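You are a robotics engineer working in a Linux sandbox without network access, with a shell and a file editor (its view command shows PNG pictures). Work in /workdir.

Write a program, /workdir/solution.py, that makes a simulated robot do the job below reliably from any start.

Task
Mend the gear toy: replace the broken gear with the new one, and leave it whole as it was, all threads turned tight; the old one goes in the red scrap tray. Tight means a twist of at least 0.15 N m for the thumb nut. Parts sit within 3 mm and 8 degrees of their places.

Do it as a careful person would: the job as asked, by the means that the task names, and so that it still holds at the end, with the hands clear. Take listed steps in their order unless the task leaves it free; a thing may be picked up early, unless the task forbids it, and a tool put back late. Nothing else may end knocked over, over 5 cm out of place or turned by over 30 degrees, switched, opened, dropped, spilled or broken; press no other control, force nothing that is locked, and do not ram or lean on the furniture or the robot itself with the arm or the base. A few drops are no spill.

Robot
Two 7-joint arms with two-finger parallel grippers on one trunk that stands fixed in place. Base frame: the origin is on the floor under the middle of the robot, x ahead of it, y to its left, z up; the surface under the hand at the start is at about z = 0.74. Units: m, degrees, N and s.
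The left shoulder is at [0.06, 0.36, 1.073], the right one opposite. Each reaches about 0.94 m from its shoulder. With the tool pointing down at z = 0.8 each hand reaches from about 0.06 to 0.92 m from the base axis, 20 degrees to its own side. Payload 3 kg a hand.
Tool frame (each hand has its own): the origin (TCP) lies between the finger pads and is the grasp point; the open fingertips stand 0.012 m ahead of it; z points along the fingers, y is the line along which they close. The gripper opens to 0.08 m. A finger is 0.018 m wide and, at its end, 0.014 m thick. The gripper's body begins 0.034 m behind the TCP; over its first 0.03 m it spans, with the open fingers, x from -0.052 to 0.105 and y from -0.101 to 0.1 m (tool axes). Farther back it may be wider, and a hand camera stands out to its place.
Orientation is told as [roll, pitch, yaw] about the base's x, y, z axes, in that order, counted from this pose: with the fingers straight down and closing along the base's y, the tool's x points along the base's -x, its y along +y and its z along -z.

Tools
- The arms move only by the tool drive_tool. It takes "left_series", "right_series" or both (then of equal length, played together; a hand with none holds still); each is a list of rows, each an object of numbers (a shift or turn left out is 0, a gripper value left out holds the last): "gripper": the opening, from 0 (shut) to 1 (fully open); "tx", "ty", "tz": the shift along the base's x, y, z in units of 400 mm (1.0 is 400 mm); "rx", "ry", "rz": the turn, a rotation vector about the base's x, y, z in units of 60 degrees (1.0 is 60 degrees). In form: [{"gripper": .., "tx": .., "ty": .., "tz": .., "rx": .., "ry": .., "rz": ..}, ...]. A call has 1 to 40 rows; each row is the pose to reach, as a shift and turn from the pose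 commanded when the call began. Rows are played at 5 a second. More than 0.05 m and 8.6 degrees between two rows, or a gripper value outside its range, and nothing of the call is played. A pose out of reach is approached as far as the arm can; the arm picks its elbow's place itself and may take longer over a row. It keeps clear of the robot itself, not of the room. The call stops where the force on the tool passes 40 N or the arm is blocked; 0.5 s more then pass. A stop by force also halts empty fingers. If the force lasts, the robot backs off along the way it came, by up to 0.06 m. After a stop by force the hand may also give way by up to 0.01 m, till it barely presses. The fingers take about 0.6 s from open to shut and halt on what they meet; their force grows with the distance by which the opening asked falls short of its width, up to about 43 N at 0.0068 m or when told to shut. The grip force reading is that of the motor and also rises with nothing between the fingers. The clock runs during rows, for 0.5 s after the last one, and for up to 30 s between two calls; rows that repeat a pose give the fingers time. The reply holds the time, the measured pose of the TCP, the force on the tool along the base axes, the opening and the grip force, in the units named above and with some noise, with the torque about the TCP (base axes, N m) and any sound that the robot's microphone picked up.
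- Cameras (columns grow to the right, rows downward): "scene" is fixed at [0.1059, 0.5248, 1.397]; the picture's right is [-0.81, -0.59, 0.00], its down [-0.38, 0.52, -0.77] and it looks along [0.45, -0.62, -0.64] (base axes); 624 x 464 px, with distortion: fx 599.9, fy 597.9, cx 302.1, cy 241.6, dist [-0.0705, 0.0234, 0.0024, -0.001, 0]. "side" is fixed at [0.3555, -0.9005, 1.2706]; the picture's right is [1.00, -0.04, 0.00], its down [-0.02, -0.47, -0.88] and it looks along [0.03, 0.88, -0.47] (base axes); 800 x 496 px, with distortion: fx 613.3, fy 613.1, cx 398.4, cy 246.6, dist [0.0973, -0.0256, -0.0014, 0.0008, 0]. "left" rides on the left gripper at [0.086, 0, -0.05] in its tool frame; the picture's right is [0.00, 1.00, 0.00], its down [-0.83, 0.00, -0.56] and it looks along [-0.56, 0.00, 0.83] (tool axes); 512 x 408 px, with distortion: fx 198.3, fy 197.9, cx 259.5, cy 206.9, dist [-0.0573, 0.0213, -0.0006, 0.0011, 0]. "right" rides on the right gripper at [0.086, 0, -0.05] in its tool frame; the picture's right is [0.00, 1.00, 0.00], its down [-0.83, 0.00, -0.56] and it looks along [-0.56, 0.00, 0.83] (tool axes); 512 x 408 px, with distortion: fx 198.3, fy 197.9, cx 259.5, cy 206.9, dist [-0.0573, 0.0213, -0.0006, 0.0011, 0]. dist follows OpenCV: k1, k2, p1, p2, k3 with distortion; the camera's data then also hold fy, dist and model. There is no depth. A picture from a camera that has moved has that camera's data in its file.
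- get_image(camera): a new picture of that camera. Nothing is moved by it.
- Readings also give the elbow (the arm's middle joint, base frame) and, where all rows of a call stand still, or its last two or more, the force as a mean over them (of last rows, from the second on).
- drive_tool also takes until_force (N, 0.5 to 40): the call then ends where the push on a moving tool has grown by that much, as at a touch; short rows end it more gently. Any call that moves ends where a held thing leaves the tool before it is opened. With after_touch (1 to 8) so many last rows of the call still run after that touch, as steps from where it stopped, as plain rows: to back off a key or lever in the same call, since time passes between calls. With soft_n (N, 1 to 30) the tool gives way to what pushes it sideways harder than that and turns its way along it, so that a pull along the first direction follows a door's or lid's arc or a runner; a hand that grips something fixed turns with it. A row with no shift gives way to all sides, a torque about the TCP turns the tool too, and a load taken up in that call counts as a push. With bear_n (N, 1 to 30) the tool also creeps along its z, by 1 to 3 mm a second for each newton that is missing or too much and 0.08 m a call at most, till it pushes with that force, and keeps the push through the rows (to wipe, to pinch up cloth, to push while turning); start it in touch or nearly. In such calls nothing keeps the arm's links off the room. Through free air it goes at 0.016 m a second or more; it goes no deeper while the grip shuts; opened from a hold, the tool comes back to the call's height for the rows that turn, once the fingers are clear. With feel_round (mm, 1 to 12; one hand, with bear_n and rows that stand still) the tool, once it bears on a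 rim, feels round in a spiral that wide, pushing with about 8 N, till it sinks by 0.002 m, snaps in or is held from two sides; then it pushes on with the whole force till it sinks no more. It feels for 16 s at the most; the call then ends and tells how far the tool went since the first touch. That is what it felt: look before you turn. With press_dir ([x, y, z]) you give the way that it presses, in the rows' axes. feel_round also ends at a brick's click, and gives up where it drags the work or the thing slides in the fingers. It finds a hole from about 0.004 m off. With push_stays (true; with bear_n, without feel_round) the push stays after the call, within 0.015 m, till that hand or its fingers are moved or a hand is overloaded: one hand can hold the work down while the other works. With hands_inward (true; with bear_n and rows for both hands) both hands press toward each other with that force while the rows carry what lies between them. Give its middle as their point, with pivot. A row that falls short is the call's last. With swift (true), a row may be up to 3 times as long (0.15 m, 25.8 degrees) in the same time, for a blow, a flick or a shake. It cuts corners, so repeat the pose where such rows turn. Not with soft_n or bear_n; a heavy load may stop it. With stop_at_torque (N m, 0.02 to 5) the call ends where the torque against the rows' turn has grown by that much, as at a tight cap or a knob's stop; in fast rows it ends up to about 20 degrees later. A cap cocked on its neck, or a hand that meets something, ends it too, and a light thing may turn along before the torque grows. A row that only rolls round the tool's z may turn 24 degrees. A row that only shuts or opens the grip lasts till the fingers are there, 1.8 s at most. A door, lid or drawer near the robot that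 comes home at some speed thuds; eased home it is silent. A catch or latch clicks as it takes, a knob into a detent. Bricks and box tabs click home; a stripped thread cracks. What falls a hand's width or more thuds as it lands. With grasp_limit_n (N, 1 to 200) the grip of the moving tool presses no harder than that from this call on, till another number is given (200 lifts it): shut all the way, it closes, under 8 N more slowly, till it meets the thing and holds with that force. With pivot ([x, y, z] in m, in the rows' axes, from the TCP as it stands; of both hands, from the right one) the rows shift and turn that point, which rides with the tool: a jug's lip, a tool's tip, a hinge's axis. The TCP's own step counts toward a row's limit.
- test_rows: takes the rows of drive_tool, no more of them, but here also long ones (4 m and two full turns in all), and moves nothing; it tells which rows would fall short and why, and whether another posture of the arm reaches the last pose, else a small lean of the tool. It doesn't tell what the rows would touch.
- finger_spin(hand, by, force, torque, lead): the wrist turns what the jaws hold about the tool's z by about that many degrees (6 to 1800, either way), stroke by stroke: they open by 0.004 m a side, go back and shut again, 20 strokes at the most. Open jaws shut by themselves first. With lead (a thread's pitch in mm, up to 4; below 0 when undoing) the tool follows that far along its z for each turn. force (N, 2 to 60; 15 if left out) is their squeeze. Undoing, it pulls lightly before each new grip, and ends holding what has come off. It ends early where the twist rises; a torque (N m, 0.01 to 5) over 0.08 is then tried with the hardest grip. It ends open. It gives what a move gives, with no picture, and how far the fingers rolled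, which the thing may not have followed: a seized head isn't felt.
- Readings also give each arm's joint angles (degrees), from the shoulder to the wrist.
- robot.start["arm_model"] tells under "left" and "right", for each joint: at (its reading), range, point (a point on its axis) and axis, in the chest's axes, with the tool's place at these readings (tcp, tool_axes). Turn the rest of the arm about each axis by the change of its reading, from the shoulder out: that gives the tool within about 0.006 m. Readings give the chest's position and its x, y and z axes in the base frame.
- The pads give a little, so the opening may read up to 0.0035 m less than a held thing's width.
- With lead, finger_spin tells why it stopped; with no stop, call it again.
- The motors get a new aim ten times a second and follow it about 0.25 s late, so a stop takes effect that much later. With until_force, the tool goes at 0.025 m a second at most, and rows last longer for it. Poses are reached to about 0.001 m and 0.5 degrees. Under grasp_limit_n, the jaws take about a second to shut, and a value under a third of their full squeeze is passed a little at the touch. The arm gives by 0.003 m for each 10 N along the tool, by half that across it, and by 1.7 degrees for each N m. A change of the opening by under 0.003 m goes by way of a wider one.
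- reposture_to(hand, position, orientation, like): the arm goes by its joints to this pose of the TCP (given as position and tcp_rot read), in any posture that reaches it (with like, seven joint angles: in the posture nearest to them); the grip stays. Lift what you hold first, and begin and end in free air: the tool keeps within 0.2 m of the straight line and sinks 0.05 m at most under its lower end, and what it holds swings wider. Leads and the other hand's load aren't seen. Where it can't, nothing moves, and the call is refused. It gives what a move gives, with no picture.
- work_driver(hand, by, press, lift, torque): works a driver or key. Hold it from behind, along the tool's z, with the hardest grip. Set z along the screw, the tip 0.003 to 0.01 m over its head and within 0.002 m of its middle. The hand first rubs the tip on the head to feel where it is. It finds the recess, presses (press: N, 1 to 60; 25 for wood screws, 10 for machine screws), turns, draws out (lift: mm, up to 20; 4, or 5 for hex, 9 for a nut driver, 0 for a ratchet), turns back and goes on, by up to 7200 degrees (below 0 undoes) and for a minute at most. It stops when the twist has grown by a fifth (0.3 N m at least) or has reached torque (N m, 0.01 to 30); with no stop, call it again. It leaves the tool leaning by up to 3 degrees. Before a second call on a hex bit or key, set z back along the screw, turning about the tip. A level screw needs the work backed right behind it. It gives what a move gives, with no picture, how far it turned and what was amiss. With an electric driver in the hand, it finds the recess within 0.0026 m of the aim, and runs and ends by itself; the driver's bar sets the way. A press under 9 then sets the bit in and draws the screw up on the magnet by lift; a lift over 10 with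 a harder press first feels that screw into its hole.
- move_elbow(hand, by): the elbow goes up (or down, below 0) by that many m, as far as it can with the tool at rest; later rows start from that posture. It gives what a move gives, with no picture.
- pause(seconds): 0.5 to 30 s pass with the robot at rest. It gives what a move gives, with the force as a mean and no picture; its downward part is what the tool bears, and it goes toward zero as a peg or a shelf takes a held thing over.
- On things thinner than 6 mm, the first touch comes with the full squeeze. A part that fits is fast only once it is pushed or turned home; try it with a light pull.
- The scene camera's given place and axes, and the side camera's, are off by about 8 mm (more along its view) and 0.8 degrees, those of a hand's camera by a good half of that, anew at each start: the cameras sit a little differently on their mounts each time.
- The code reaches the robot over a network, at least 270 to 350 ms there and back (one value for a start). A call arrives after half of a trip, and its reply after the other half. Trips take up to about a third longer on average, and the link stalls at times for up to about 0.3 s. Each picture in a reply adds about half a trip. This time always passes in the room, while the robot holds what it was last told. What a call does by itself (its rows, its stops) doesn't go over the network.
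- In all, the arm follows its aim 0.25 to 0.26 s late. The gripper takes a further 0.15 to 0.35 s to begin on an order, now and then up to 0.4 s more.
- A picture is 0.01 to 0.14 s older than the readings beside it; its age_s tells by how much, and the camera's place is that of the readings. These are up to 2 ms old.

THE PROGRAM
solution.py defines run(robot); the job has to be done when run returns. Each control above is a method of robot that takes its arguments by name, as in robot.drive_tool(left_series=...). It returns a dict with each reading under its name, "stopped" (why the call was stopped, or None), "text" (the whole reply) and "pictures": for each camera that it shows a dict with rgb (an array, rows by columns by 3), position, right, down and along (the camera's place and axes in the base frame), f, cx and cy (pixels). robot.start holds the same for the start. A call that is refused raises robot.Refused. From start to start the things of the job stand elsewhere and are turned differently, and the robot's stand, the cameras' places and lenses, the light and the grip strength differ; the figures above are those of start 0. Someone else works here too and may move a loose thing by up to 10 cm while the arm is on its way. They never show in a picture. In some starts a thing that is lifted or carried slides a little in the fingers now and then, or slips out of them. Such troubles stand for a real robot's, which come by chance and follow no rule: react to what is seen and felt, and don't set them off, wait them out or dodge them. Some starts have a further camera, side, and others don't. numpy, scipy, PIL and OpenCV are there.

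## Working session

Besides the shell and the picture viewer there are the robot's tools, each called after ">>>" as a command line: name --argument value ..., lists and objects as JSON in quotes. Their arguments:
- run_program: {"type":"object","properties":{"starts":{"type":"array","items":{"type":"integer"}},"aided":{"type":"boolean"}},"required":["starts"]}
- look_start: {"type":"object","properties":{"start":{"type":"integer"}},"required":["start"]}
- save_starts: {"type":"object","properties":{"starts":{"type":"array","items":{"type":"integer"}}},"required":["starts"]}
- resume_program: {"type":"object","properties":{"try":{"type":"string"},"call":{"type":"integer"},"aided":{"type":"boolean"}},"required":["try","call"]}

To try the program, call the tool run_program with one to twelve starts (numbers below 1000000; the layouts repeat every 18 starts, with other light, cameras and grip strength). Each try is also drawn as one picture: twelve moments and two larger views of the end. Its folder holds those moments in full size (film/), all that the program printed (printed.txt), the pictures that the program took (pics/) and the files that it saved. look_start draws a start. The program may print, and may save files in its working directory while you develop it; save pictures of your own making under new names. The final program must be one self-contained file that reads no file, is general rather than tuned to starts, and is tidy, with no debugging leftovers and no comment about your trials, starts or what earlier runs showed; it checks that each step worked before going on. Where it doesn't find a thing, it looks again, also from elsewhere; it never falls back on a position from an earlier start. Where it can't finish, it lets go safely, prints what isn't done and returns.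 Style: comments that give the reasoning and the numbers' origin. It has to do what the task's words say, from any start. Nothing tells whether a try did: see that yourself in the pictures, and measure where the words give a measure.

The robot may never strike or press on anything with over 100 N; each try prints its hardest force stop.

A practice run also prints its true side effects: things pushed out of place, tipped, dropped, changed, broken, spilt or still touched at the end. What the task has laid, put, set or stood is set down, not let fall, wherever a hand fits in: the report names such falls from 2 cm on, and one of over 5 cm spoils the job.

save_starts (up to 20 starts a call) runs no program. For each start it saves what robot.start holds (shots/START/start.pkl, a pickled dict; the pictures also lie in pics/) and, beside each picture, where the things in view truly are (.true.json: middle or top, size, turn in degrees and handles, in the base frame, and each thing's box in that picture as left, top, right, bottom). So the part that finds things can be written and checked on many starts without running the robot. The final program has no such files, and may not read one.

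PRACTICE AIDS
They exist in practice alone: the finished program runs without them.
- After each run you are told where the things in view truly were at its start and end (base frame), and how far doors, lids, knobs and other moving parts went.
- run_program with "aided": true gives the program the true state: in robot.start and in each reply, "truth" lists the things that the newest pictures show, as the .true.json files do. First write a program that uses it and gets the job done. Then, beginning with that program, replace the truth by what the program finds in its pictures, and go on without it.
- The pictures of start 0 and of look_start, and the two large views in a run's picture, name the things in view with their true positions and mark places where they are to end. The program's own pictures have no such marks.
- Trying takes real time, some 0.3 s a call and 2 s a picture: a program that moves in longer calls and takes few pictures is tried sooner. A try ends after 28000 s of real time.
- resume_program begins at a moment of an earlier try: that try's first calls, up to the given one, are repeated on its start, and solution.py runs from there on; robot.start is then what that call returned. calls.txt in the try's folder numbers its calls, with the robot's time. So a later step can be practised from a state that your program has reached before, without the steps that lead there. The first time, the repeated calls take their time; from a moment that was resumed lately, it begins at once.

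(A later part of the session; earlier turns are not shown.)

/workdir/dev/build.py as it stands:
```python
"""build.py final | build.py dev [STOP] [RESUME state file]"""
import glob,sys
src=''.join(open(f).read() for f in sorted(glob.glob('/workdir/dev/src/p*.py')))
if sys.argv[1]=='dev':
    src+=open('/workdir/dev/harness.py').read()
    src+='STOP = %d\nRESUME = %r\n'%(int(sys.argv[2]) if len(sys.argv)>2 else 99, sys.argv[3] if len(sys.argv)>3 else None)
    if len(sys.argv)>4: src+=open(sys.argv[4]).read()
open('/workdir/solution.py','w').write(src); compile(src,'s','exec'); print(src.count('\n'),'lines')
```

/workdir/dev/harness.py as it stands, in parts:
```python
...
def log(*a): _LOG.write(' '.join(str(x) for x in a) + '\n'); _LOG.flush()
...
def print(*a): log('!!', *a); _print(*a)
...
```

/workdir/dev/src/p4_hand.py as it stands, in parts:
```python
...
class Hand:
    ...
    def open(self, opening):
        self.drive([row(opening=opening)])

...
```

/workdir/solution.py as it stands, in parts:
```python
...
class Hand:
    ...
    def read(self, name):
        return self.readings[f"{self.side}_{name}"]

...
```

>>> run_program --starts '[309,301,320,321]' --aided true

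```text
start 309: the program ran to its end; ended at 1075 s after 486 calls; force stops 0; side effects: none; picture: runs/056_start309/film.png
truly, at the start (base frame, m): gear toy base middle [0.437, -0.175, 0.777], turned -100.0 degrees; crank gear middle [0.445, -0.134, 0.788], turned -85.0 degrees; flower gear middle [0.43, -0.216, 0.788], turned -85.0 degrees; new gear middle [0.468, -0.34, 0.759], turned 55.0 degrees; gear cover middle [0.437, -0.175, 0.795], turned -100.0 degrees; thumb nut middle [0.452, -0.092, 0.801], turned -100.0 degrees; thumb nut middle [0.423, -0.258, 0.801], turned -100.0 degrees; crank middle [0.445, -0.144, 0.819], turned -85.0 degrees; flower wheel middle [0.43, -0.218, 0.816], turned -85.0 degrees; broken gear middle [0.44, -0.176, 0.778], turned -100.0 degrees; scrap top [0.531, 0.035, 0.753], turned 87.0 degrees; red scrap tray middle [0.531, 0.035, 0.761], turned 87.0 degrees; repair board middle [0.469, -0.129, 0.744], turned -89.0 degrees; gear toy leaflet middle [0.835, -0.005, 0.873], turned -79.0 degrees
truly, at the end (base frame, m): gear toy base middle [0.439, -0.174, 0.777], turned -100.0 degrees; crank gear middle [0.446, -0.132, 0.788], turned -85.0 degrees; flower gear middle [0.431, -0.215, 0.788], turned -88.0 degrees; new gear middle [0.439, -0.174, 0.778], turned 57.0 degrees; gear cover middle [0.439, -0.173, 0.795], turned -101.0 degrees; thumb nut middle [0.454, -0.091, 0.801], turned 82.0 degrees; thumb nut middle [0.423, -0.256, 0.801], turned -91.0 degrees; crank middle [0.446, -0.143, 0.819], turned -88.0 degrees; flower wheel middle [0.431, -0.217, 0.816], turned -87.0 degrees; broken gear middle [0.534, 0.04, 0.763], turned -93.0 degrees; scrap top [0.532, 0.035, 0.753], turned 87.0 degrees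; repair board middle [0.469, -0.129, 0.744], turned -89.0 degrees; red scrap tray middle [0.532, 0.035, 0.761], turned 87.0 degrees; folded red t-shirt middle [0.628, 0.694, 0.77], turned -89.0 degrees; folded red t-shirt middle [0.632, 0.698, 0.75], turned -91.0 degrees
Trying again: the thumb nut has been moved.
Trying again: something slipped out of the left hand.
DONE 1075.1 real 1692 cpu 42 mem 246

start 301: the program ran to its end; ended at 998 s after 460 calls; force stops 0; side effects: none; picture: runs/056_start301/film.png
truly, at the start (base frame, m): gear toy base middle [0.436, -0.205, 0.777], turned -81.0 degrees; crank gear middle [0.429, -0.163, 0.788], turned -66.0 degrees; flower gear middle [0.443, -0.246, 0.788], turned -66.0 degrees; new gear middle [0.594, -0.359, 0.759], turned 2.0 degrees; gear cover middle [0.436, -0.205, 0.795], turned -81.0 degrees; thumb nut middle [0.422, -0.122, 0.801], turned -81.0 degrees; thumb nut middle [0.449, -0.288, 0.801], turned -81.0 degrees; crank middle [0.434, -0.173, 0.819], turned -66.0 degrees; flower wheel middle [0.443, -0.248, 0.816], turned -66.0 degrees; broken gear middle [0.439, -0.204, 0.778], turned -81.0 degrees; scrap top [0.476, 0.023, 0.753], turned 94.0 degrees; red scrap tray middle [0.476, 0.023, 0.761], turned 94.0 degrees; repair board middle [0.465, -0.138, 0.744], turned -90.0 degrees
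truly, at the end (base frame, m): gear toy base middle [0.436, -0.204, 0.777], turned -81.0 degrees; crank gear middle [0.43, -0.162, 0.788], turned -63.0 degrees; flower gear middle [0.442, -0.245, 0.788], turned -61.0 degrees; new gear middle [0.436, -0.203, 0.778], turned 27.0 degrees; gear cover middle [0.437, -0.203, 0.795], turned -81.0 degrees; thumb nut middle [0.423, -0.121, 0.801], turned 76.0 degrees; thumb nut middle [0.449, -0.287, 0.801], turned -79.0 degrees; crank middle [0.436, -0.171, 0.819], turned -59.0 degrees; flower wheel middle [0.443, -0.247, 0.816], turned -59.0 degrees; broken gear middle [0.478, 0.026, 0.763], turned -86.0 degrees; scrap top [0.476, 0.023, 0.753], turned 94.0 degrees; repair board middle [0.465, -0.138, 0.744], turned -90.0 degrees; red scrap tray middle [0.476, 0.023, 0.761], turned 94.0 degrees; tennis ball middle [0.622, 0.409, 0.777], turned 91.0 degrees; white odds dish middle [0.622, 0.409, 0.751], turned -88.0 degrees; gear toy leaflet middle [0.816, -0.05, 0.873], turned -100.0 degrees
Trying again: the flower wheel isn't where it was.
DONE 997.8 real 1589 cpu 37 mem 245

start 320: the program ran to its end; ended at 929 s after 413 calls; force stops 0; side effects: none; picture: runs/056_start320/film.png
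truly, at the start (base frame, m): gear toy base middle [0.387, -0.182, 0.777], turned -81.0 degrees; crank gear middle [0.381, -0.14, 0.788], turned -66.0 degrees; flower gear middle [0.394, -0.223, 0.788], turned -66.0 degrees; new gear middle [0.558, -0.459, 0.759], turned 11.0 degrees; gear cover middle [0.387, -0.182, 0.795], turned -81.0 degrees; thumb nut middle [0.374, -0.098, 0.801], turned -81.0 degrees; thumb nut middle [0.4, -0.265, 0.801], turned -81.0 degrees; crank middle [0.385, -0.15, 0.819], turned -66.0 degrees; flower wheel middle [0.394, -0.225, 0.816], turned -66.0 degrees; broken gear middle [0.39, -0.181, 0.778], turned -81.0 degrees; scrap top [0.507, 0.068, 0.753], turned -92.0 degrees; gear toy leaflet middle [0.778, -0.13, 0.873], turned -100.0 degrees; red scrap tray middle [0.507, 0.068, 0.761], turned -92.0 degrees; repair board middle [0.419, -0.2, 0.744], turned -92.0 degrees; tennis ball middle [0.552, 0.325, 0.777], turned 84.0 degrees
truly, at the end (base frame, m): gear toy base middle [0.387, -0.183, 0.777], turned -82.0 degrees; crank gear middle [0.38, -0.141, 0.788], turned -67.0 degrees; flower gear middle [0.393, -0.225, 0.788], turned -67.0 degrees; new gear middle [0.387, -0.182, 0.778], turned -14.0 degrees; gear cover middle [0.387, -0.183, 0.795], turned -82.0 degrees; thumb nut middle [0.374, -0.1, 0.801], turned 80.0 degrees; thumb nut middle [0.399, -0.266, 0.801], turned -125.0 degrees; crank middle [0.385, -0.151, 0.819], turned -67.0 degrees; flower wheel middle [0.394, -0.226, 0.816], turned -67.0 degrees; broken gear middle [0.512, 0.071, 0.763], turned -61.0 degrees; scrap top [0.507, 0.068, 0.753], turned -92.0 degrees; tennis ball middle [0.552, 0.325, 0.777], turned 84.0 degrees; repair board middle [0.419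, -0.2, 0.744], turned -92.0 degrees; white odds dish middle [0.552, 0.325, 0.751], turned -95.0 degrees; red scrap tray middle [0.507, 0.068, 0.761], turned -92.0 degrees; folded red t-shirt middle [0.578, 0.594, 0.77], turned -89.0 degrees
DONE 929.1 real 1483 cpu 35 mem 244

start 321: the program ran to its end; ended at 937 s after 430 calls; force stops 0; side effects: none; picture: runs/056_start321/film.png
truly, at the start (base frame, m): gear toy base middle [0.38, -0.089, 0.777], turned -90.0 degrees; crank gear middle [0.38, -0.047, 0.788], turned -75.0 degrees; flower gear middle [0.381, -0.131, 0.788], turned -75.0 degrees; new gear middle [0.494, -0.236, 0.759], turned 116.0 degrees; gear cover middle [0.38, -0.089, 0.795], turned -90.0 degrees; thumb nut middle [0.38, -0.005, 0.801], turned -90.0 degrees; thumb nut middle [0.381, -0.173, 0.801], turned -90.0 degrees; crank middle [0.383, -0.058, 0.819], turned -75.0 degrees; flower wheel middle [0.381, -0.133, 0.816], turned -75.0 degrees; broken gear middle [0.383, -0.089, 0.778], turned -90.0 degrees; scrap top [0.474, 0.161, 0.753], turned -90.0 degrees; red scrap tray middle [0.474, 0.161, 0.761], turned -90.0 degrees; repair board middle [0.396, -0.11, 0.744], turned -90.0 degrees; gear toy leaflet middle [0.743, 0.01, 0.873], turned -87.0 degrees
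truly, at the end (base frame, m): gear toy base middle [0.382, -0.089, 0.777], turned -89.0 degrees; crank gear middle [0.381, -0.046, 0.788], turned -75.0 degrees; flower gear middle [0.382, -0.131, 0.788], turned -75.0 degrees; new gear middle [0.382, -0.089, 0.778], turned 136.0 degrees; gear cover middle [0.381, -0.088, 0.795], turned -89.0 degrees; thumb nut middle [0.38, -0.005, 0.801], turned 44.0 degrees; thumb nut middle [0.383, -0.173, 0.801], turned -106.0 degrees; crank middle [0.384, -0.057, 0.819], turned -72.0 degrees; flower wheel middle [0.383, -0.132, 0.816], turned -73.0 degrees; broken gear middle [0.479, 0.158, 0.763], turned -90.0 degrees; scrap top [0.475, 0.161, 0.753], turned -90.0 degrees; repair board middle [0.396, -0.109, 0.744], turned -90.0 degrees; red scrap tray middle [0.475, 0.161, 0.761], turned -90.0 degrees; gear toy leaflet middle [0.743, 0.01, 0.873], turned -87.0 degrees
DONE 937.2 real 1506 cpu 38 mem 246
```

```bash
cd /workdir && cat > dev/nutlog.py <<'EOF'
import re,sys,glob
for d in sorted(glob.glob('/workdir/runs/%s_*'%sys.argv[1])):
    out=[];step=None
    for l in open(d+'/log.txt'):
        m=re.match(r'== (\d+)',l)
        if m:
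            step=int(m[1])
            if step in(3,4,9,10): out.append('\n  s%d:'%step)
        if step not in(3,4,9,10): continue
        if 'stop_at_torque' in l: out.append('S!' if 'stopped' in l else 's')
        elif re.search(r' x9 ',l) and '{' not in l and step in(3,4) and out[-1][0] in 'sS' and re.search(r'w 0\.02[45]',l): out.append('[lift %s]'%re.search(r'F \[[^,]*,[^,]*, ([^\]]*)\]',l)[1])
        elif "'grasp_limit_n': 200" in l: out.append('W')
        elif l.startswith('   measure toy'): out.append('{%s %s}'%(l.split()[2][0],re.search(r'change (\(.*?\))',l)[1]))
        elif l.startswith('!!'): out.append(l.strip())
    print(d[-8:],' '.join(out))
EOF
python3 dev/nutlog.py 056
```

```text
start301 
  s3: {T (-0.1 0.5 0.0 y-0.3 t0.0)} W s s s s s s s s [lift 0.17] {T (0.4 -0.6 0.0 y0.6 t0.0)} 
  s4: {T (-0.5 -0.4 0.0 y-0.2 t0.0)} W s s s s s s s s [lift -0.12] {T (-0.3 0.6 0.0 y0.1 t0.0)} 
  s9: {T (-0.3 -0.1 0.0 y0.4 t0.0)} s s s s s s s S! W 
  s10: {T (-0.8 -0.9 0.0 y-0.8 t0.0)} s s s s s s s S! W
start309 
  s3: {T (-0.7 0.6 0.0 y-0.2 t0.0)} W s s s s s s s s [lift -0.1] {T (0.4 -2.4 0.0 y0.2 t0.0)} 
  s4: {T (-0.7 1.3 0.0 y0.2 t0.0)} W s s s s s s s s [lift 0.25] {T (-0.4 -0.3 0.0 y0.7 t0.0)} 
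  s9: {T (0.4 -0.2 0.0 y0.0 t0.0)} s s s s s s s S! W 
  s10: !! Trying again: the thumb nut has been moved. {T (-0.1 -0.8 0.0 y-0.5 t0.0)} s s s s s s s S! W
start320 
  s3: {T (0.0 1.2 0.0 y-0.3 t0.0)} W s s s s s s s s [lift -0.04] {T (0.4 -1.3 0.0 y-0.0 t0.0)} 
  s4: {T (-0.2 0.6 0.0 y-0.0 t0.0)} W s s s s s s s s [lift -0.2] {T (-0.4 -0.4 0.0 y0.0 t0.0)} 
  s9: {T (0.2 -0.4 0.0 y0.2 t0.0)} s s s s s s s S! W 
  s10: {T (-0.7 -0.5 0.0 y-0.3 t0.0)} s s s s s s s S! W
start321 
  s3: {T (0.2 0.7 0.0 y-0.3 t0.0)} W s s s s s s s s [lift -0.06] {T (-0.5 -1.5 0.0 y0.6 t0.0)} 
  s4: {T (0.1 -0.2 0.0 y-0.1 t0.0)} W s s s s s s s s [lift 0.22] {T (0.1 0.1 0.0 y0.9 t0.0)} 
  s9: {T (0.5 0.7 0.0 y0.6 t0.0)} s s s s s s s S! W 
  s10: {T (-0.5 -0.6 0.0 y-1.1 t0.0)} s s s s s s s S! W
```

```bash
cd /workdir && python3 dev/build.py final && awk 'length>100' solution.py | wc -l && grep -n -i -E "HOOK|pickle|truth|open\(['\"]|start [0-9]|trial|debug" solution.py | head; python3 -c "import ast;ast.parse(open('solution.py').read())" && cp solution.py dev/final_057.py && sed -n 1,45p solution.py
```

```text
1958 lines
0
485:        def misses(trial):
488:                mount = nudged(NOMINAL_MOUNT, trial[6:]) if calibrate else view.mount
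489:                frame = inverse(view.tool @ mount) @ (view.tool if own else nudged(pose, trial))
"""Mend the gear toy: take it apart, swap the broken gear for the new one, and put it together.

All seeing is done with the two hand cameras, which are first set right on the toy itself. Each
thing has a model of its shape, and its pose comes from fitting that model's outline to pictures.
A hand looks at a thing just before it goes there, so things may be moved meanwhile, and it looks
at what it carries, which may slide or fall. Each step is checked by eye, force or sound, and is
tried again from wherever its part has got to.
"""

import functools
import itertools

import cv2
import numpy as np
from scipy.spatial import ConvexHull, cKDTree
from scipy.spatial.transform import Rotation

# ---------------------------------------------------------------------------
# Poses. A pose is a 4 x 4 matrix; lengths are in m and angles in degrees.
# ---------------------------------------------------------------------------

MM = 0.001
FINGERS_DOWN = np.diag([-1.0, 1.0, -1.0, 1.0])  # the tool at roll, pitch and yaw 0


def shift(x=0.0, y=0.0, z=0.0):
    pose = np.eye(4)
    pose[:3, 3] = x, y, z
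    return pose


def turn(x=0.0, y=0.0, z=0.0):
    """The pose turned by this rotation vector."""
    pose = np.eye(4)
    pose[:3, :3] = Rotation.from_rotvec([x, y, z], degrees=True).as_matrix()
    return pose


def inverse(pose):
    return np.linalg.inv(pose)


def carried(pose, points):
    return np.asarray(points) @ pose[:3, :3].T + pose[:3, 3]
```

>>> run_program --starts '[322,323,324,325,326,327,328,329,330,331,332,333]'

```text
start 322: the program ran to its end; ended at 1022 s after 448 calls; force stops 0; side effects: none; picture: runs/057_start322/film.png
truly, at the start (base frame, m): gear toy base middle [0.478, 0.022, 0.777], turned -77.0 degrees; crank gear middle [0.469, 0.063, 0.788], turned -62.0 degrees; flower gear middle [0.487, -0.019, 0.788], turned -62.0 degrees; new gear middle [0.488, -0.191, 0.759], turned 45.0 degrees; gear cover middle [0.478, 0.022, 0.795], turned -77.0 degrees; thumb nut middle [0.46, 0.104, 0.801], turned -77.0 degrees; thumb nut middle [0.496, -0.06, 0.801], turned -77.0 degrees; crank middle [0.474, 0.053, 0.819], turned -62.0 degrees; flower wheel middle [0.488, -0.021, 0.816], turned -62.0 degrees; broken gear middle [0.481, 0.022, 0.778], turned -77.0 degrees; scrap top [0.503, 0.238, 0.753], turned -90.0 degrees; red scrap tray middle [0.503, 0.238, 0.761], turned -90.0 degrees; tennis ball middle [0.651, 0.465, 0.777], turned 97.0 degrees; white odds dish middle [0.651, 0.465, 0.751], turned -82.0 degrees; gear toy leaflet middle [0.72, 0.001, 0.873], turned -90.0 degrees; repair board middle [0.422, -0.032, 0.744], turned -90.0 degrees
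truly, at the end (base frame, m): gear toy base middle [0.477, 0.021, 0.777], turned -78.0 degrees; crank gear middle [0.469, 0.062, 0.788], turned -62.0 degrees; flower gear middle [0.486, -0.021, 0.788], turned -70.0 degrees; new gear middle [0.478, 0.021, 0.778], turned -53.0 degrees; gear cover middle [0.478, 0.02, 0.795], turned -78.0 degrees; thumb nut middle [0.46, 0.103, 0.801], turned -98.0 degrees; thumb nut middle [0.495, -0.061, 0.801], turned -108.0 degrees; crank middle [0.474, 0.052, 0.819], turned -61.0 degrees; flower wheel middle [0.487, -0.022, 0.816], turned -60.0 degrees; broken gear middle [0.505, 0.238, 0.763], turned -91.0 degrees; scrap top [0.504, 0.238, 0.753], turned -90.0 degrees; repair board middle [0.423, -0.032, 0.744], turned -90.0 degrees; gear toy leaflet middle [0.72, 0.001, 0.873], turned -90.0 degrees; red scrap tray middle [0.504, 0.238, 0.761], turned -90.0 degrees; sample pot plant middle [0.874, -0.34, 0.851], turned -90.0 degrees
The toy is mended, and the broken gear is in the scrap tray.

start 323: the program ran to its end; ended at 937 s after 433 calls; force stops 0; side effects: none; picture: runs/057_start323/film.png
truly, at the start (base frame, m): gear toy base middle [0.434, -0.109, 0.777], turned -47.0 degrees; crank gear middle [0.406, -0.078, 0.788], turned -32.0 degrees; flower gear middle [0.463, -0.14, 0.788], turned -32.0 degrees; new gear middle [0.479, -0.272, 0.759], turned 138.0 degrees; gear cover middle [0.434, -0.109, 0.795], turned -47.0 degrees; thumb nut middle [0.377, -0.047, 0.801], turned -47.0 degrees; thumb nut middle [0.491, -0.171, 0.801], turned -47.0 degrees; crank middle [0.415, -0.084, 0.819], turned -32.0 degrees; flower wheel middle [0.465, -0.141, 0.816], turned -32.0 degrees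; broken gear middle [0.437, -0.107, 0.778], turned -47.0 degrees; scrap top [0.544, 0.205, 0.753], turned -89.0 degrees; repair board middle [0.467, -0.066, 0.744], turned -89.0 degrees; red scrap tray middle [0.544, 0.205, 0.761], turned -89.0 degrees; gear toy leaflet middle [0.782, 0.046, 0.873], turned -92.0 degrees
truly, at the end (base frame, m): gear toy base middle [0.436, -0.109, 0.777], turned -48.0 degrees; crank gear middle [0.408, -0.078, 0.788], turned -32.0 degrees; flower gear middle [0.464, -0.14, 0.788], turned -32.0 degrees; new gear middle [0.437, -0.109, 0.778], turned -161.0 degrees; gear cover middle [0.436, -0.109, 0.795], turned -48.0 degrees; thumb nut middle [0.38, -0.047, 0.801], turned 47.0 degrees; thumb nut middle [0.493, -0.171, 0.801], turned -163.0 degrees; crank middle [0.417, -0.084, 0.819], turned -33.0 degrees; flower wheel middle [0.466, -0.142, 0.816], turned -32.0 degrees; broken gear middle [0.548, 0.207, 0.763], turned -28.0 degrees; scrap top [0.545, 0.205, 0.753], turned -89.0 degrees; repair board middle [0.467, -0.065, 0.744], turned -89.0 degrees; folded red t-shirt middle [0.628, 0.744, 0.77], turned -89.0 degrees; tennis ball middle [0.744, 0.377, 0.777], turned 93.0 degrees; folded red t-shirt middle [0.631, 0.748, 0.75], turned -91.0 degrees; red scrap tray middle [0.545, 0.205, 0.761], turned -89.0 degrees
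The toy is mended, and the broken gear is in the scrap tray.

start 324: the program ran to its end; ended at 979 s after 438 calls; force stops 0; side effects: none; picture: runs/057_start324/film.png
truly, at the start (base frame, m): gear toy base middle [0.394, -0.068, 0.777], turned -114.0 degrees; crank gear middle [0.411, -0.029, 0.788], turned -99.0 degrees; flower gear middle [0.377, -0.106, 0.788], turned -99.0 degrees; new gear middle [0.584, -0.402, 0.758], turned -8.0 degrees; gear cover middle [0.394, -0.068, 0.795], turned -114.0 degrees; thumb nut middle [0.428, 0.009, 0.801], turned -114.0 degrees; thumb nut middle [0.359, -0.144, 0.801], turned -114.0 degrees; crank middle [0.409, -0.04, 0.819], turned -99.0 degrees; flower wheel middle [0.376, -0.108, 0.816], turned -99.0 degrees; broken gear middle [0.397, -0.069, 0.778], turned -114.0 degrees; scrap top [0.489, 0.126, 0.753], turned -89.0 degrees; red scrap tray middle [0.489, 0.126, 0.761], turned -89.0 degrees; repair board middle [0.415, -0.145, 0.744], turned -89.0 degrees; gear toy leaflet middle [0.744, 0.001, 0.873], turned -79.0 degrees
truly, at the end (base frame, m): gear toy base middle [0.393, -0.066, 0.777], turned -113.0 degrees; crank gear middle [0.409, -0.028, 0.788], turned -98.0 degrees; flower gear middle [0.376, -0.105, 0.788], turned -96.0 degrees; new gear middle [0.393, -0.066, 0.778], turned 67.0 degrees; gear cover middle [0.393, -0.066, 0.795], turned -113.0 degrees; thumb nut middle [0.425, 0.011, 0.801], turned 30.0 degrees; thumb nut middle [0.36, -0.144, 0.801], turned -46.0 degrees; crank middle [0.408, -0.039, 0.819], turned -97.0 degrees; flower wheel middle [0.376, -0.107, 0.816], turned -97.0 degrees; broken gear middle [0.492, 0.124, 0.763], turned -119.0 degrees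; scrap top [0.49, 0.127, 0.753], turned -89.0 degrees; repair board middle [0.415, -0.145, 0.744], turned -89.0 degrees; red scrap tray middle [0.49, 0.127, 0.761], turned -89.0 degrees; gear toy leaflet middle [0.744, 0.001, 0.873], turned -79.0 degrees
The toy is mended, and the broken gear is in the scrap tray.

start 325: the program ran to its end; ended at 963 s after 436 calls; force stops 0; side effects: none; picture: runs/057_start325/film.png
truly, at the start (base frame, m): gear toy base middle [0.578, -0.124, 0.777], turned -123.0 degrees; crank gear middle [0.601, -0.088, 0.788], turned -108.0 degrees; flower gear middle [0.556, -0.159, 0.788], turned -108.0 degrees; new gear middle [0.673, -0.373, 0.759], turned -139.0 degrees; gear cover middle [0.578, -0.124, 0.795], turned -123.0 degrees; thumb nut middle [0.624, -0.053, 0.801], turned -123.0 degrees; thumb nut middle [0.533, -0.194, 0.801], turned -123.0 degrees; crank middle [0.598, -0.099, 0.819], turned -108.0 degrees; flower wheel middle [0.555, -0.161, 0.816], turned -108.0 degrees; broken gear middle [0.581, -0.125, 0.778], turned -123.0 degrees; scrap top [0.695, 0.162, 0.753], turned -89.0 degrees; red scrap tray middle [0.695, 0.162, 0.761], turned -89.0 degrees; tennis ball middle [0.676, 0.407, 0.777], turned 58.0 degrees; white odds dish middle [0.676, 0.407, 0.751], turned -121.0 degrees; repair board middle [0.618, -0.109, 0.744], turned -89.0 degrees
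truly, at the end (base frame, m): gear toy base middle [0.582, -0.119, 0.777], turned -122.0 degrees; crank gear middle [0.605, -0.084, 0.788], turned -108.0 degrees; flower gear middle [0.56, -0.155, 0.788], turned -108.0 degrees; new gear middle [0.582, -0.119, 0.778], turned -167.0 degrees; gear cover middle [0.582, -0.12, 0.795], turned -122.0 degrees; thumb nut middle [0.627, -0.048, 0.801], turned 68.0 degrees; thumb nut middle [0.537, -0.19, 0.801], turned -169.0 degrees; crank middle [0.601, -0.094, 0.819], turned -108.0 degrees; flower wheel middle [0.559, -0.157, 0.816], turned -108.0 degrees; broken gear middle [0.697, 0.162, 0.763], turned -120.0 degrees; scrap top [0.696, 0.162, 0.753], turned -89.0 degrees; repair board middle [0.619, -0.109, 0.744], turned -89.0 degrees; tennis ball middle [0.676, 0.407, 0.777], turned 58.0 degrees; white odds dish middle [0.676, 0.407, 0.751], turned -121.0 degrees; red scrap tray middle [0.696, 0.162, 0.761], turned -89.0 degrees; gear toy leaflet middle [0.928, -0.127, 0.873], turned -86.0 degrees
The toy is mended, and the broken gear is in the scrap tray.

start 326: the program ran to its end; ended at 999 s after 433 calls; force stops 0; side effects: none; picture: runs/057_start326/film.png
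truly, at the start (base frame, m): gear toy base middle [0.404, -0.146, 0.777], turned -88.0 degrees; crank gear middle [0.403, -0.104, 0.788], turned -73.0 degrees; flower gear middle [0.406, -0.188, 0.788], turned -73.0 degrees; new gear middle [0.522, -0.392, 0.759], turned -175.0 degrees; gear cover middle [0.404, -0.146, 0.795], turned -88.0 degrees; thumb nut middle [0.401, -0.062, 0.801], turned -88.0 degrees; thumb nut middle [0.407, -0.23, 0.801], turned -88.0 degrees; crank middle [0.406, -0.114, 0.819], turned -73.0 degrees; flower wheel middle [0.407, -0.19, 0.816], turned -73.0 degrees; broken gear middle [0.407, -0.146, 0.778], turned -88.0 degrees; scrap top [0.489, 0.107, 0.753], turned -90.0 degrees; red scrap tray middle [0.489, 0.107, 0.761], turned -90.0 degrees; repair board middle [0.408, -0.162, 0.744], turned -90.0 degrees; gear toy leaflet middle [0.735, -0.187, 0.873], turned -101.0 degrees; tennis ball middle [0.703, 0.315, 0.777], turned 96.0 degrees
truly, at the end (base frame, m): gear toy base middle [0.405, -0.146, 0.777], turned -88.0 degrees; crank gear middle [0.404, -0.104, 0.788], turned -79.0 degrees; flower gear middle [0.407, -0.188, 0.788], turned -78.0 degrees; new gear middle [0.405, -0.145, 0.778], turned -106.0 degrees; gear cover middle [0.406, -0.146, 0.795], turned -88.0 degrees; thumb nut middle [0.402, -0.062, 0.801], turned 17.0 degrees; thumb nut middle [0.409, -0.23, 0.801], turned -166.0 degrees; crank middle [0.406, -0.114, 0.819], turned -79.0 degrees; flower wheel middle [0.408, -0.19, 0.816], turned -79.0 degrees; broken gear middle [0.494, 0.109, 0.763], turned -90.0 degrees; scrap top [0.49, 0.107, 0.753], turned -90.0 degrees; repair board middle [0.408, -0.162, 0.744], turned -90.0 degrees; red scrap tray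 middle [0.49, 0.107, 0.761], turned -90.0 degrees; tennis ball middle [0.703, 0.315, 0.777], turned 96.0 degrees; white odds dish middle [0.703, 0.315, 0.751], turned -83.0 degrees; gear toy leaflet middle [0.735, -0.187, 0.873], turned -101.0 degrees
The toy is mended, and the broken gear is in the scrap tray.

start 327: the program ran to its end; ended at 999 s after 471 calls; force stops 0; side effects: none; picture: runs/057_start327/film.png
truly, at the start (base frame, m): gear toy base middle [0.437, -0.175, 0.777], turned -100.0 degrees; crank gear middle [0.445, -0.134, 0.788], turned -85.0 degrees; flower gear middle [0.43, -0.216, 0.788], turned -85.0 degrees; new gear middle [0.468, -0.34, 0.759], turned 55.0 degrees; gear cover middle [0.437, -0.175, 0.795], turned -100.0 degrees; thumb nut middle [0.452, -0.092, 0.801], turned -100.0 degrees; thumb nut middle [0.423, -0.258, 0.801], turned -100.0 degrees; crank middle [0.446, -0.144, 0.819], turned -85.0 degrees; flower wheel middle [0.43, -0.218, 0.816], turned -85.0 degrees; broken gear middle [0.44, -0.175, 0.778], turned -100.0 degrees; scrap top [0.531, 0.035, 0.753], turned 87.0 degrees; red scrap tray middle [0.531, 0.035, 0.761], turned 87.0 degrees; repair board middle [0.469, -0.129, 0.744], turned -89.0 degrees; gear toy leaflet middle [0.835, -0.004, 0.873], turned -79.0 degrees
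truly, at the end (base frame, m): gear toy base middle [0.438, -0.176, 0.777], turned -101.0 degrees; crank gear middle [0.446, -0.135, 0.788], turned -88.0 degrees; flower gear middle [0.431, -0.218, 0.788], turned -84.0 degrees; new gear middle [0.438, -0.176, 0.778], turned 58.0 degrees; gear cover middle [0.438, -0.177, 0.795], turned -101.0 degrees; thumb nut middle [0.454, -0.094, 0.801], turned 60.0 degrees; thumb nut middle [0.423, -0.259, 0.801], turned -59.0 degrees; crank middle [0.446, -0.146, 0.819], turned -88.0 degrees; flower wheel middle [0.431, -0.22, 0.816], turned -88.0 degrees; broken gear middle [0.536, 0.039, 0.763], turned -93.0 degrees; scrap top [0.532, 0.035, 0.753], turned 87.0 degrees; repair board middle [0.469, -0.129, 0.744], turned -89.0 degrees; red scrap tray middle [0.532, 0.035, 0.761], turned 87.0 degrees; tennis ball middle [0.726, 0.384, 0.777], turned 90.0 degrees; white odds dish middle [0.726, 0.384, 0.751], turned -89.0 degrees
Trying again: something slipped out of the right hand.
The toy is mended, and the broken gear is in the scrap tray.

start 328: the program ran to its end; ended at 924 s after 424 calls; force stops 0; side effects: none; picture: runs/057_start328/film.png
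truly, at the start (base frame, m): gear toy base middle [0.454, -0.054, 0.777], turned -65.0 degrees; crank gear middle [0.436, -0.016, 0.788], turned -50.0 degrees; flower gear middle [0.472, -0.092, 0.788], turned -50.0 degrees; new gear middle [0.397, -0.242, 0.759], turned 35.0 degrees; gear cover middle [0.454, -0.054, 0.795], turned -65.0 degrees; thumb nut middle [0.419, 0.022, 0.801], turned -65.0 degrees; thumb nut middle [0.49, -0.13, 0.801], turned -65.0 degrees; crank middle [0.443, -0.024, 0.819], turned -50.0 degrees; flower wheel middle [0.473, -0.094, 0.816], turned -50.0 degrees; broken gear middle [0.457, -0.053, 0.778], turned -65.0 degrees; scrap top [0.49, 0.168, 0.753], turned -90.0 degrees; red scrap tray middle [0.49, 0.168, 0.761], turned -90.0 degrees; gear toy leaflet middle [0.785, 0.014, 0.873], turned -83.0 degrees; tennis ball middle [0.637, 0.424, 0.777], turned 97.0 degrees; repair board middle [0.412, -0.102, 0.744], turned -90.0 degrees; sample pot plant middle [0.874, -0.44, 0.851], turned -90.0 degrees
truly, at the end (base frame, m): gear toy base middle [0.456, -0.055, 0.777], turned -64.0 degrees; crank gear middle [0.437, -0.018, 0.788], turned -49.0 degrees; flower gear middle [0.474, -0.093, 0.788], turned -50.0 degrees; new gear middle [0.456, -0.055, 0.778], turned -18.0 degrees; gear cover middle [0.456, -0.056, 0.795], turned -64.0 degrees; thumb nut middle [0.419, 0.02, 0.801], turned 98.0 degrees; thumb nut middle [0.493, -0.131, 0.801], turned -84.0 degrees; crank middle [0.444, -0.026, 0.819], turned -51.0 degrees; flower wheel middle [0.475, -0.095, 0.816], turned -51.0 degrees; broken gear middle [0.493, 0.171, 0.763], turned -59.0 degrees; scrap top [0.49, 0.168, 0.753], turned -90.0 degrees; repair board middle [0.412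, -0.102, 0.744], turned -90.0 degrees; tennis ball middle [0.637, 0.424, 0.777], turned 97.0 degrees; white odds dish middle [0.637, 0.424, 0.751], turned -82.0 degrees; red scrap tray middle [0.49, 0.168, 0.761], turned -90.0 degrees; gear toy leaflet middle [0.785, 0.014, 0.873], turned -83.0 degrees
The toy is mended, and the broken gear is in the scrap tray.

start 329: the program ran to its end; ended at 1562 s after 658 calls; force stops 0; side effects: none; picture: runs/057_start329/film.png
truly, at the start (base frame, m): gear toy base middle [0.467, -0.05, 0.777], turned -99.0 degrees; crank gear middle [0.473, -0.009, 0.788], turned -84.0 degrees; flower gear middle [0.461, -0.092, 0.788], turned -84.0 degrees; new gear middle [0.561, -0.237, 0.759], turned -10.0 degrees; gear cover middle [0.467, -0.05, 0.795], turned -99.0 degrees; thumb nut middle [0.48, 0.033, 0.801], turned -99.0 degrees; thumb nut middle [0.454, -0.133, 0.801], turned -99.0 degrees; crank middle [0.474, -0.019, 0.819], turned -84.0 degrees; flower wheel middle [0.461, -0.094, 0.816], turned -84.0 degrees; broken gear middle [0.47, -0.051, 0.778], turned -99.0 degrees; scrap top [0.394, 0.148, 0.753], turned -34.0 degrees; gear toy leaflet middle [0.778, 0.085, 0.873], turned -100.0 degrees; red scrap tray middle [0.394, 0.148, 0.761], turned -34.0 degrees; tennis ball middle [0.609, 0.492, 0.777], turned 102.0 degrees; white odds dish middle [0.609, 0.492, 0.751], turned -77.0 degrees; repair board middle [0.417, -0.016, 0.744], turned -89.0 degrees
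truly, at the end (base frame, m): gear toy base middle [0.468, -0.051, 0.777], turned -98.0 degrees; crank gear middle [0.474, -0.009, 0.788], turned -84.0 degrees; flower gear middle [0.462, -0.092, 0.788], turned -83.0 degrees; new gear middle [0.561, -0.237, 0.759], turned -10.0 degrees; gear cover middle [0.566, 0.101, 0.764], turned -107.0 degrees; thumb nut middle [0.375, 0.024, 0.756], turned 135.0 degrees; thumb nut middle [0.363, -0.125, 0.756], turned -9.0 degrees; crank middle [0.564, 0.154, 0.759], turned -126.0 degrees; flower wheel middle [0.488, -0.314, 0.768], turned -84.0 degrees; broken gear middle [0.471, -0.051, 0.778], turned -98.0 degrees; scrap top [0.394, 0.148, 0.753], turned -34.0 degrees; repair board middle [0.418, -0.016, 0.744], turned -89.0 degrees; red scrap tray middle [0.394, 0.148, 0.761], turned -34.0 degrees
Trying again: something slipped out of the left hand.
Trying again: the cover is nowhere to be seen.
Trying again: the cover is nowhere to be seen.
Trying again: the cover is nowhere to be seen.
Trying again: the cover is nowhere to be seen.
Trying again: the cover is nowhere to be seen.
Trying again: the cover is nowhere to be seen.
Giving up: the cover is nowhere to be seen. Not done: lift off the cover; put the broken gear in the tray; fit the new gear; put the cover back; screw a thumb nut tight; screw a thumb nut tight; push the crank home; push the flower wheel home; look the toy over.

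start 330: the program ran to its end; ended at 963 s after 435 calls; force stops 0; side effects: none; picture: runs/057_start330/film.png
truly, at the start (base frame, m): gear toy base middle [0.38, -0.002, 0.777], turned -85.0 degrees; crank gear middle [0.376, 0.04, 0.788], turned -70.0 degrees; flower gear middle [0.384, -0.043, 0.788], turned -70.0 degrees; new gear middle [0.417, -0.183, 0.759], turned 124.0 degrees; gear cover middle [0.38, -0.002, 0.795], turned -85.0 degrees; thumb nut middle [0.372, 0.082, 0.801], turned -85.0 degrees; thumb nut middle [0.388, -0.085, 0.801], turned -85.0 degrees; crank middle [0.38, 0.03, 0.819], turned -70.0 degrees; flower wheel middle [0.385, -0.045, 0.816], turned -70.0 degrees; broken gear middle [0.383, -0.001, 0.778], turned -85.0 degrees; scrap top [0.533, 0.125, 0.753], turned 90.0 degrees; red scrap tray middle [0.533, 0.125, 0.761], turned 90.0 degrees; gear toy leaflet middle [0.747, 0.068, 0.873], turned -89.0 degrees; tennis ball middle [0.569, 0.516, 0.777], turned 104.0 degrees; white odds dish middle [0.569, 0.516, 0.751], turned -75.0 degrees; repair board middle [0.41, 0.003, 0.744], turned -90.0 degrees
truly, at the end (base frame, m): gear toy base middle [0.381, -0.001, 0.777], turned -85.0 degrees; crank gear middle [0.377, 0.04, 0.788], turned -70.0 degrees; flower gear middle [0.385, -0.043, 0.788], turned -70.0 degrees; new gear middle [0.381, -0.001, 0.778], turned 140.0 degrees; gear cover middle [0.381, -0.002, 0.795], turned -85.0 degrees; thumb nut middle [0.373, 0.082, 0.801], turned 38.0 degrees; thumb nut middle [0.389, -0.085, 0.801], turned -101.0 degrees; crank middle [0.381, 0.03, 0.819], turned -70.0 degrees; flower wheel middle [0.386, -0.045, 0.816], turned -69.0 degrees; broken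 gear middle [0.534, 0.125, 0.763], turned -59.0 degrees; scrap top [0.533, 0.125, 0.753], turned 90.0 degrees; repair board middle [0.411, 0.004, 0.744], turned -90.0 degrees; red scrap tray middle [0.533, 0.125, 0.761], turned 90.0 degrees; gear toy leaflet middle [0.747, 0.068, 0.873], turned -89.0 degrees
Trying again: something slipped out of the right hand.
The toy is mended, and the broken gear is in the scrap tray.

start 331: the program ran to its end; ended at 955 s after 425 calls; force stops 0; side effects: none; picture: runs/057_start331/film.png
truly, at the start (base frame, m): gear toy base middle [0.394, -0.071, 0.777], turned -74.0 degrees; crank gear middle [0.383, -0.031, 0.788], turned -59.0 degrees; flower gear middle [0.405, -0.112, 0.788], turned -59.0 degrees; new gear middle [0.543, -0.175, 0.759], turned -69.0 degrees; gear cover middle [0.394, -0.071, 0.795], turned -74.0 degrees; thumb nut middle [0.371, 0.01, 0.801], turned -74.0 degrees; thumb nut middle [0.417, -0.152, 0.801], turned -74.0 degrees; crank middle [0.388, -0.04, 0.819], turned -59.0 degrees; flower wheel middle [0.406, -0.113, 0.816], turned -59.0 degrees; broken gear middle [0.397, -0.07, 0.778], turned -74.0 degrees; scrap top [0.478, 0.192, 0.753], turned -89.0 degrees; red scrap tray middle [0.478, 0.192, 0.761], turned -89.0 degrees; gear toy leaflet middle [0.746, 0.038, 0.873], turned -105.0 degrees; tennis ball middle [0.593, 0.441, 0.777], turned 86.0 degrees; white odds dish middle [0.593, 0.441, 0.751], turned -93.0 degrees; repair board middle [0.404, -0.08, 0.744], turned -89.0 degrees
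truly, at the end (base frame, m): gear toy base middle [0.393, -0.071, 0.777], turned -75.0 degrees; crank gear middle [0.382, -0.03, 0.788], turned -60.0 degrees; flower gear middle [0.404, -0.112, 0.788], turned -61.0 degrees; new gear middle [0.393, -0.071, 0.778], turned 38.0 degrees; gear cover middle [0.394, -0.072, 0.795], turned -75.0 degrees; thumb nut middle [0.372, 0.01, 0.801], turned 29.0 degrees; thumb nut middle [0.415, -0.152, 0.801], turned -62.0 degrees; crank middle [0.387, -0.04, 0.819], turned -60.0 degrees; flower wheel middle [0.405, -0.113, 0.816], turned -60.0 degrees; broken gear middle [0.481, 0.19, 0.763], turned -90.0 degrees; scrap top [0.479, 0.191, 0.753], turned -89.0 degrees; repair board middle [0.404, -0.08, 0.744], turned -89.0 degrees; red scrap tray middle [0.479, 0.191, 0.761], turned -89.0 degrees; gear toy leaflet middle [0.746, 0.038, 0.873], turned -105.0 degrees
The toy is mended, and the broken gear is in the scrap tray.

start 332: the program ran to its end; ended at 768 s after 316 calls; force stops 0; side effects: none; picture: runs/057_start332/film.png
truly, at the start (base frame, m): gear toy base middle [0.439, -0.078, 0.777], turned -93.0 degrees; crank gear middle [0.441, -0.036, 0.788], turned -78.0 degrees; flower gear middle [0.437, -0.12, 0.788], turned -78.0 degrees; new gear middle [0.551, -0.049, 0.759], turned 29.0 degrees; gear cover middle [0.439, -0.078, 0.795], turned -93.0 degrees; thumb nut middle [0.444, 0.006, 0.801], turned -93.0 degrees; thumb nut middle [0.435, -0.162, 0.801], turned -93.0 degrees; crank middle [0.444, -0.046, 0.819], turned -78.0 degrees; flower wheel middle [0.438, -0.122, 0.816], turned -78.0 degrees; broken gear middle [0.443, -0.078, 0.778], turned -93.0 degrees; scrap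 top [0.457, 0.138, 0.753], turned -46.0 degrees; red scrap tray middle [0.457, 0.138, 0.761], turned -46.0 degrees; repair board middle [0.459, 0.053, 0.744], turned -90.0 degrees; gear toy leaflet middle [0.828, 0.161, 0.873], turned -96.0 degrees; sample pot plant middle [0.924, -0.29, 0.851], turned -90.0 degrees
truly, at the end (base frame, m): gear toy base middle [0.44, -0.077, 0.777], turned -92.0 degrees; crank gear middle [0.442, -0.035, 0.788], turned -77.0 degrees; flower gear middle [0.439, -0.119, 0.788], turned -77.0 degrees; new gear middle [0.551, -0.049, 0.759], turned 29.0 degrees; gear cover middle [0.482, 0.01, 0.776], turned -77.0 degrees; thumb nut middle [0.588, 0.025, 0.756], turned -31.0 degrees; thumb nut middle [0.55, -0.162, 0.756], turned 0.0 degrees; crank middle [0.59, 0.166, 0.771], turned -77.0 degrees; flower wheel middle [0.563, -0.316, 0.768], turned -64.0 degrees; broken gear middle [0.443, -0.077, 0.778], turned -91.0 degrees; scrap top [0.457, 0.138, 0.753], turned -46.0 degrees; repair board middle [0.459, 0.053, 0.744], turned -90.0 degrees; tennis ball middle [0.529, 0.559, 0.777], turned 98.0 degrees; red scrap tray middle [0.457, 0.138, 0.761], turned -46.0 degrees; white odds dish middle [0.529, 0.559, 0.751], turned -81.0 degrees; gear toy leaflet middle [0.828, 0.161, 0.873], turned -96.0 degrees
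Trying again: something slipped out of the left hand.
Trying again: the right hand met something on its way down.
Trying again: the left hand met something on its way down.
Trying again: the cover isn't where it was.
Trying again: the cover isn't where it was.
Trying again: the left hand met something on its way down.
Trying again: the cover isn't where it was.
Giving up: the right hand met something on its way down. Not done: lift off the cover; put the broken gear in the tray; fit the new gear; put the cover back; screw a thumb nut tight; screw a thumb nut tight; push the crank home; push the flower wheel home; look the toy over.

start 333: the program ran to its end; ended at 915 s after 429 calls; force stops 0; side effects: none; picture: runs/057_start333/film.png
truly, at the start (base frame, m): gear toy base middle [0.475, -0.226, 0.777], turned -71.0 degrees; crank gear middle [0.461, -0.187, 0.788], turned -56.0 degrees; flower gear middle [0.489, -0.266, 0.788], turned -56.0 degrees; new gear middle [0.615, -0.181, 0.759], turned 60.0 degrees; gear cover middle [0.475, -0.226, 0.795], turned -71.0 degrees; thumb nut middle [0.447, -0.147, 0.801], turned -71.0 degrees; thumb nut middle [0.502, -0.306, 0.801], turned -71.0 degrees; crank middle [0.467, -0.196, 0.819], turned -56.0 degrees; flower wheel middle [0.49, -0.268, 0.816], turned -56.0 degrees; broken gear middle [0.478, -0.225, 0.778], turned -71.0 degrees; scrap top [0.581, 0.022, 0.753], turned -88.0 degrees; red scrap tray middle [0.581, 0.022, 0.761], turned -88.0 degrees; gear toy leaflet middle [0.854, -0.104, 0.873], turned -74.0 degrees; repair board middle [0.508, -0.25, 0.744], turned -88.0 degrees
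truly, at the end (base frame, m): gear toy base middle [0.478, -0.225, 0.777], turned -71.0 degrees; crank gear middle [0.465, -0.185, 0.788], turned -55.0 degrees; flower gear middle [0.491, -0.264, 0.788], turned -57.0 degrees; new gear middle [0.478, -0.225, 0.778], turned 109.0 degrees; gear cover middle [0.479, -0.225, 0.795], turned -72.0 degrees; thumb nut middle [0.451, -0.145, 0.801], turned -61.0 degrees; thumb nut middle [0.505, -0.304, 0.801], turned -59.0 degrees; crank middle [0.471, -0.194, 0.819], turned -56.0 degrees; flower wheel middle [0.492, -0.266, 0.816], turned -56.0 degrees; broken gear middle [0.585, 0.024, 0.763], turned -59.0 degrees; scrap top [0.581, 0.022, 0.753], turned -88.0 degrees; repair board middle [0.508, -0.25, 0.744], turned -88.0 degrees; red scrap tray middle [0.581, 0.022, 0.761], turned -88.0 degrees; tennis ball middle [0.751, 0.294, 0.777], turned 67.0 degrees; gear toy leaflet middle [0.854, -0.104, 0.873], turned -74.0 degrees; white odds dish middle [0.751, 0.294, 0.751], turned -112.0 degrees
The toy is mended, and the broken gear is in the scrap tray.
```

```bash
cd /workdir && cmp solution.py dev/final_057.py && for s in 329 332; do ls runs/057_start$s | tr '\n' ' '; ls runs/057_start$s/pics | wc -l; wc -l runs/057_start$s/calls.txt; done; grep -n -i "left the tool" runs/057_start329/calls.txt runs/057_start332/calls.txt | cut -c1-300; sed -n 150,156p runs/057_start329/calls.txt | cut -c1-250
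```

```text
calls.txt film film.png pics printed.txt solution.py 494
658 runs/057_start329/calls.txt
calls.txt film film.png pics printed.txt solution.py 142
316 runs/057_start332/calls.txt
150 339.3 s drive_tool
151 340.6 s drive_tool
152 342.2 s drive_tool
153 343.9 s drive_tool
154 344.9 s drive_tool
155 346.0 s drive_tool
156 347.1 s drive_tool
```

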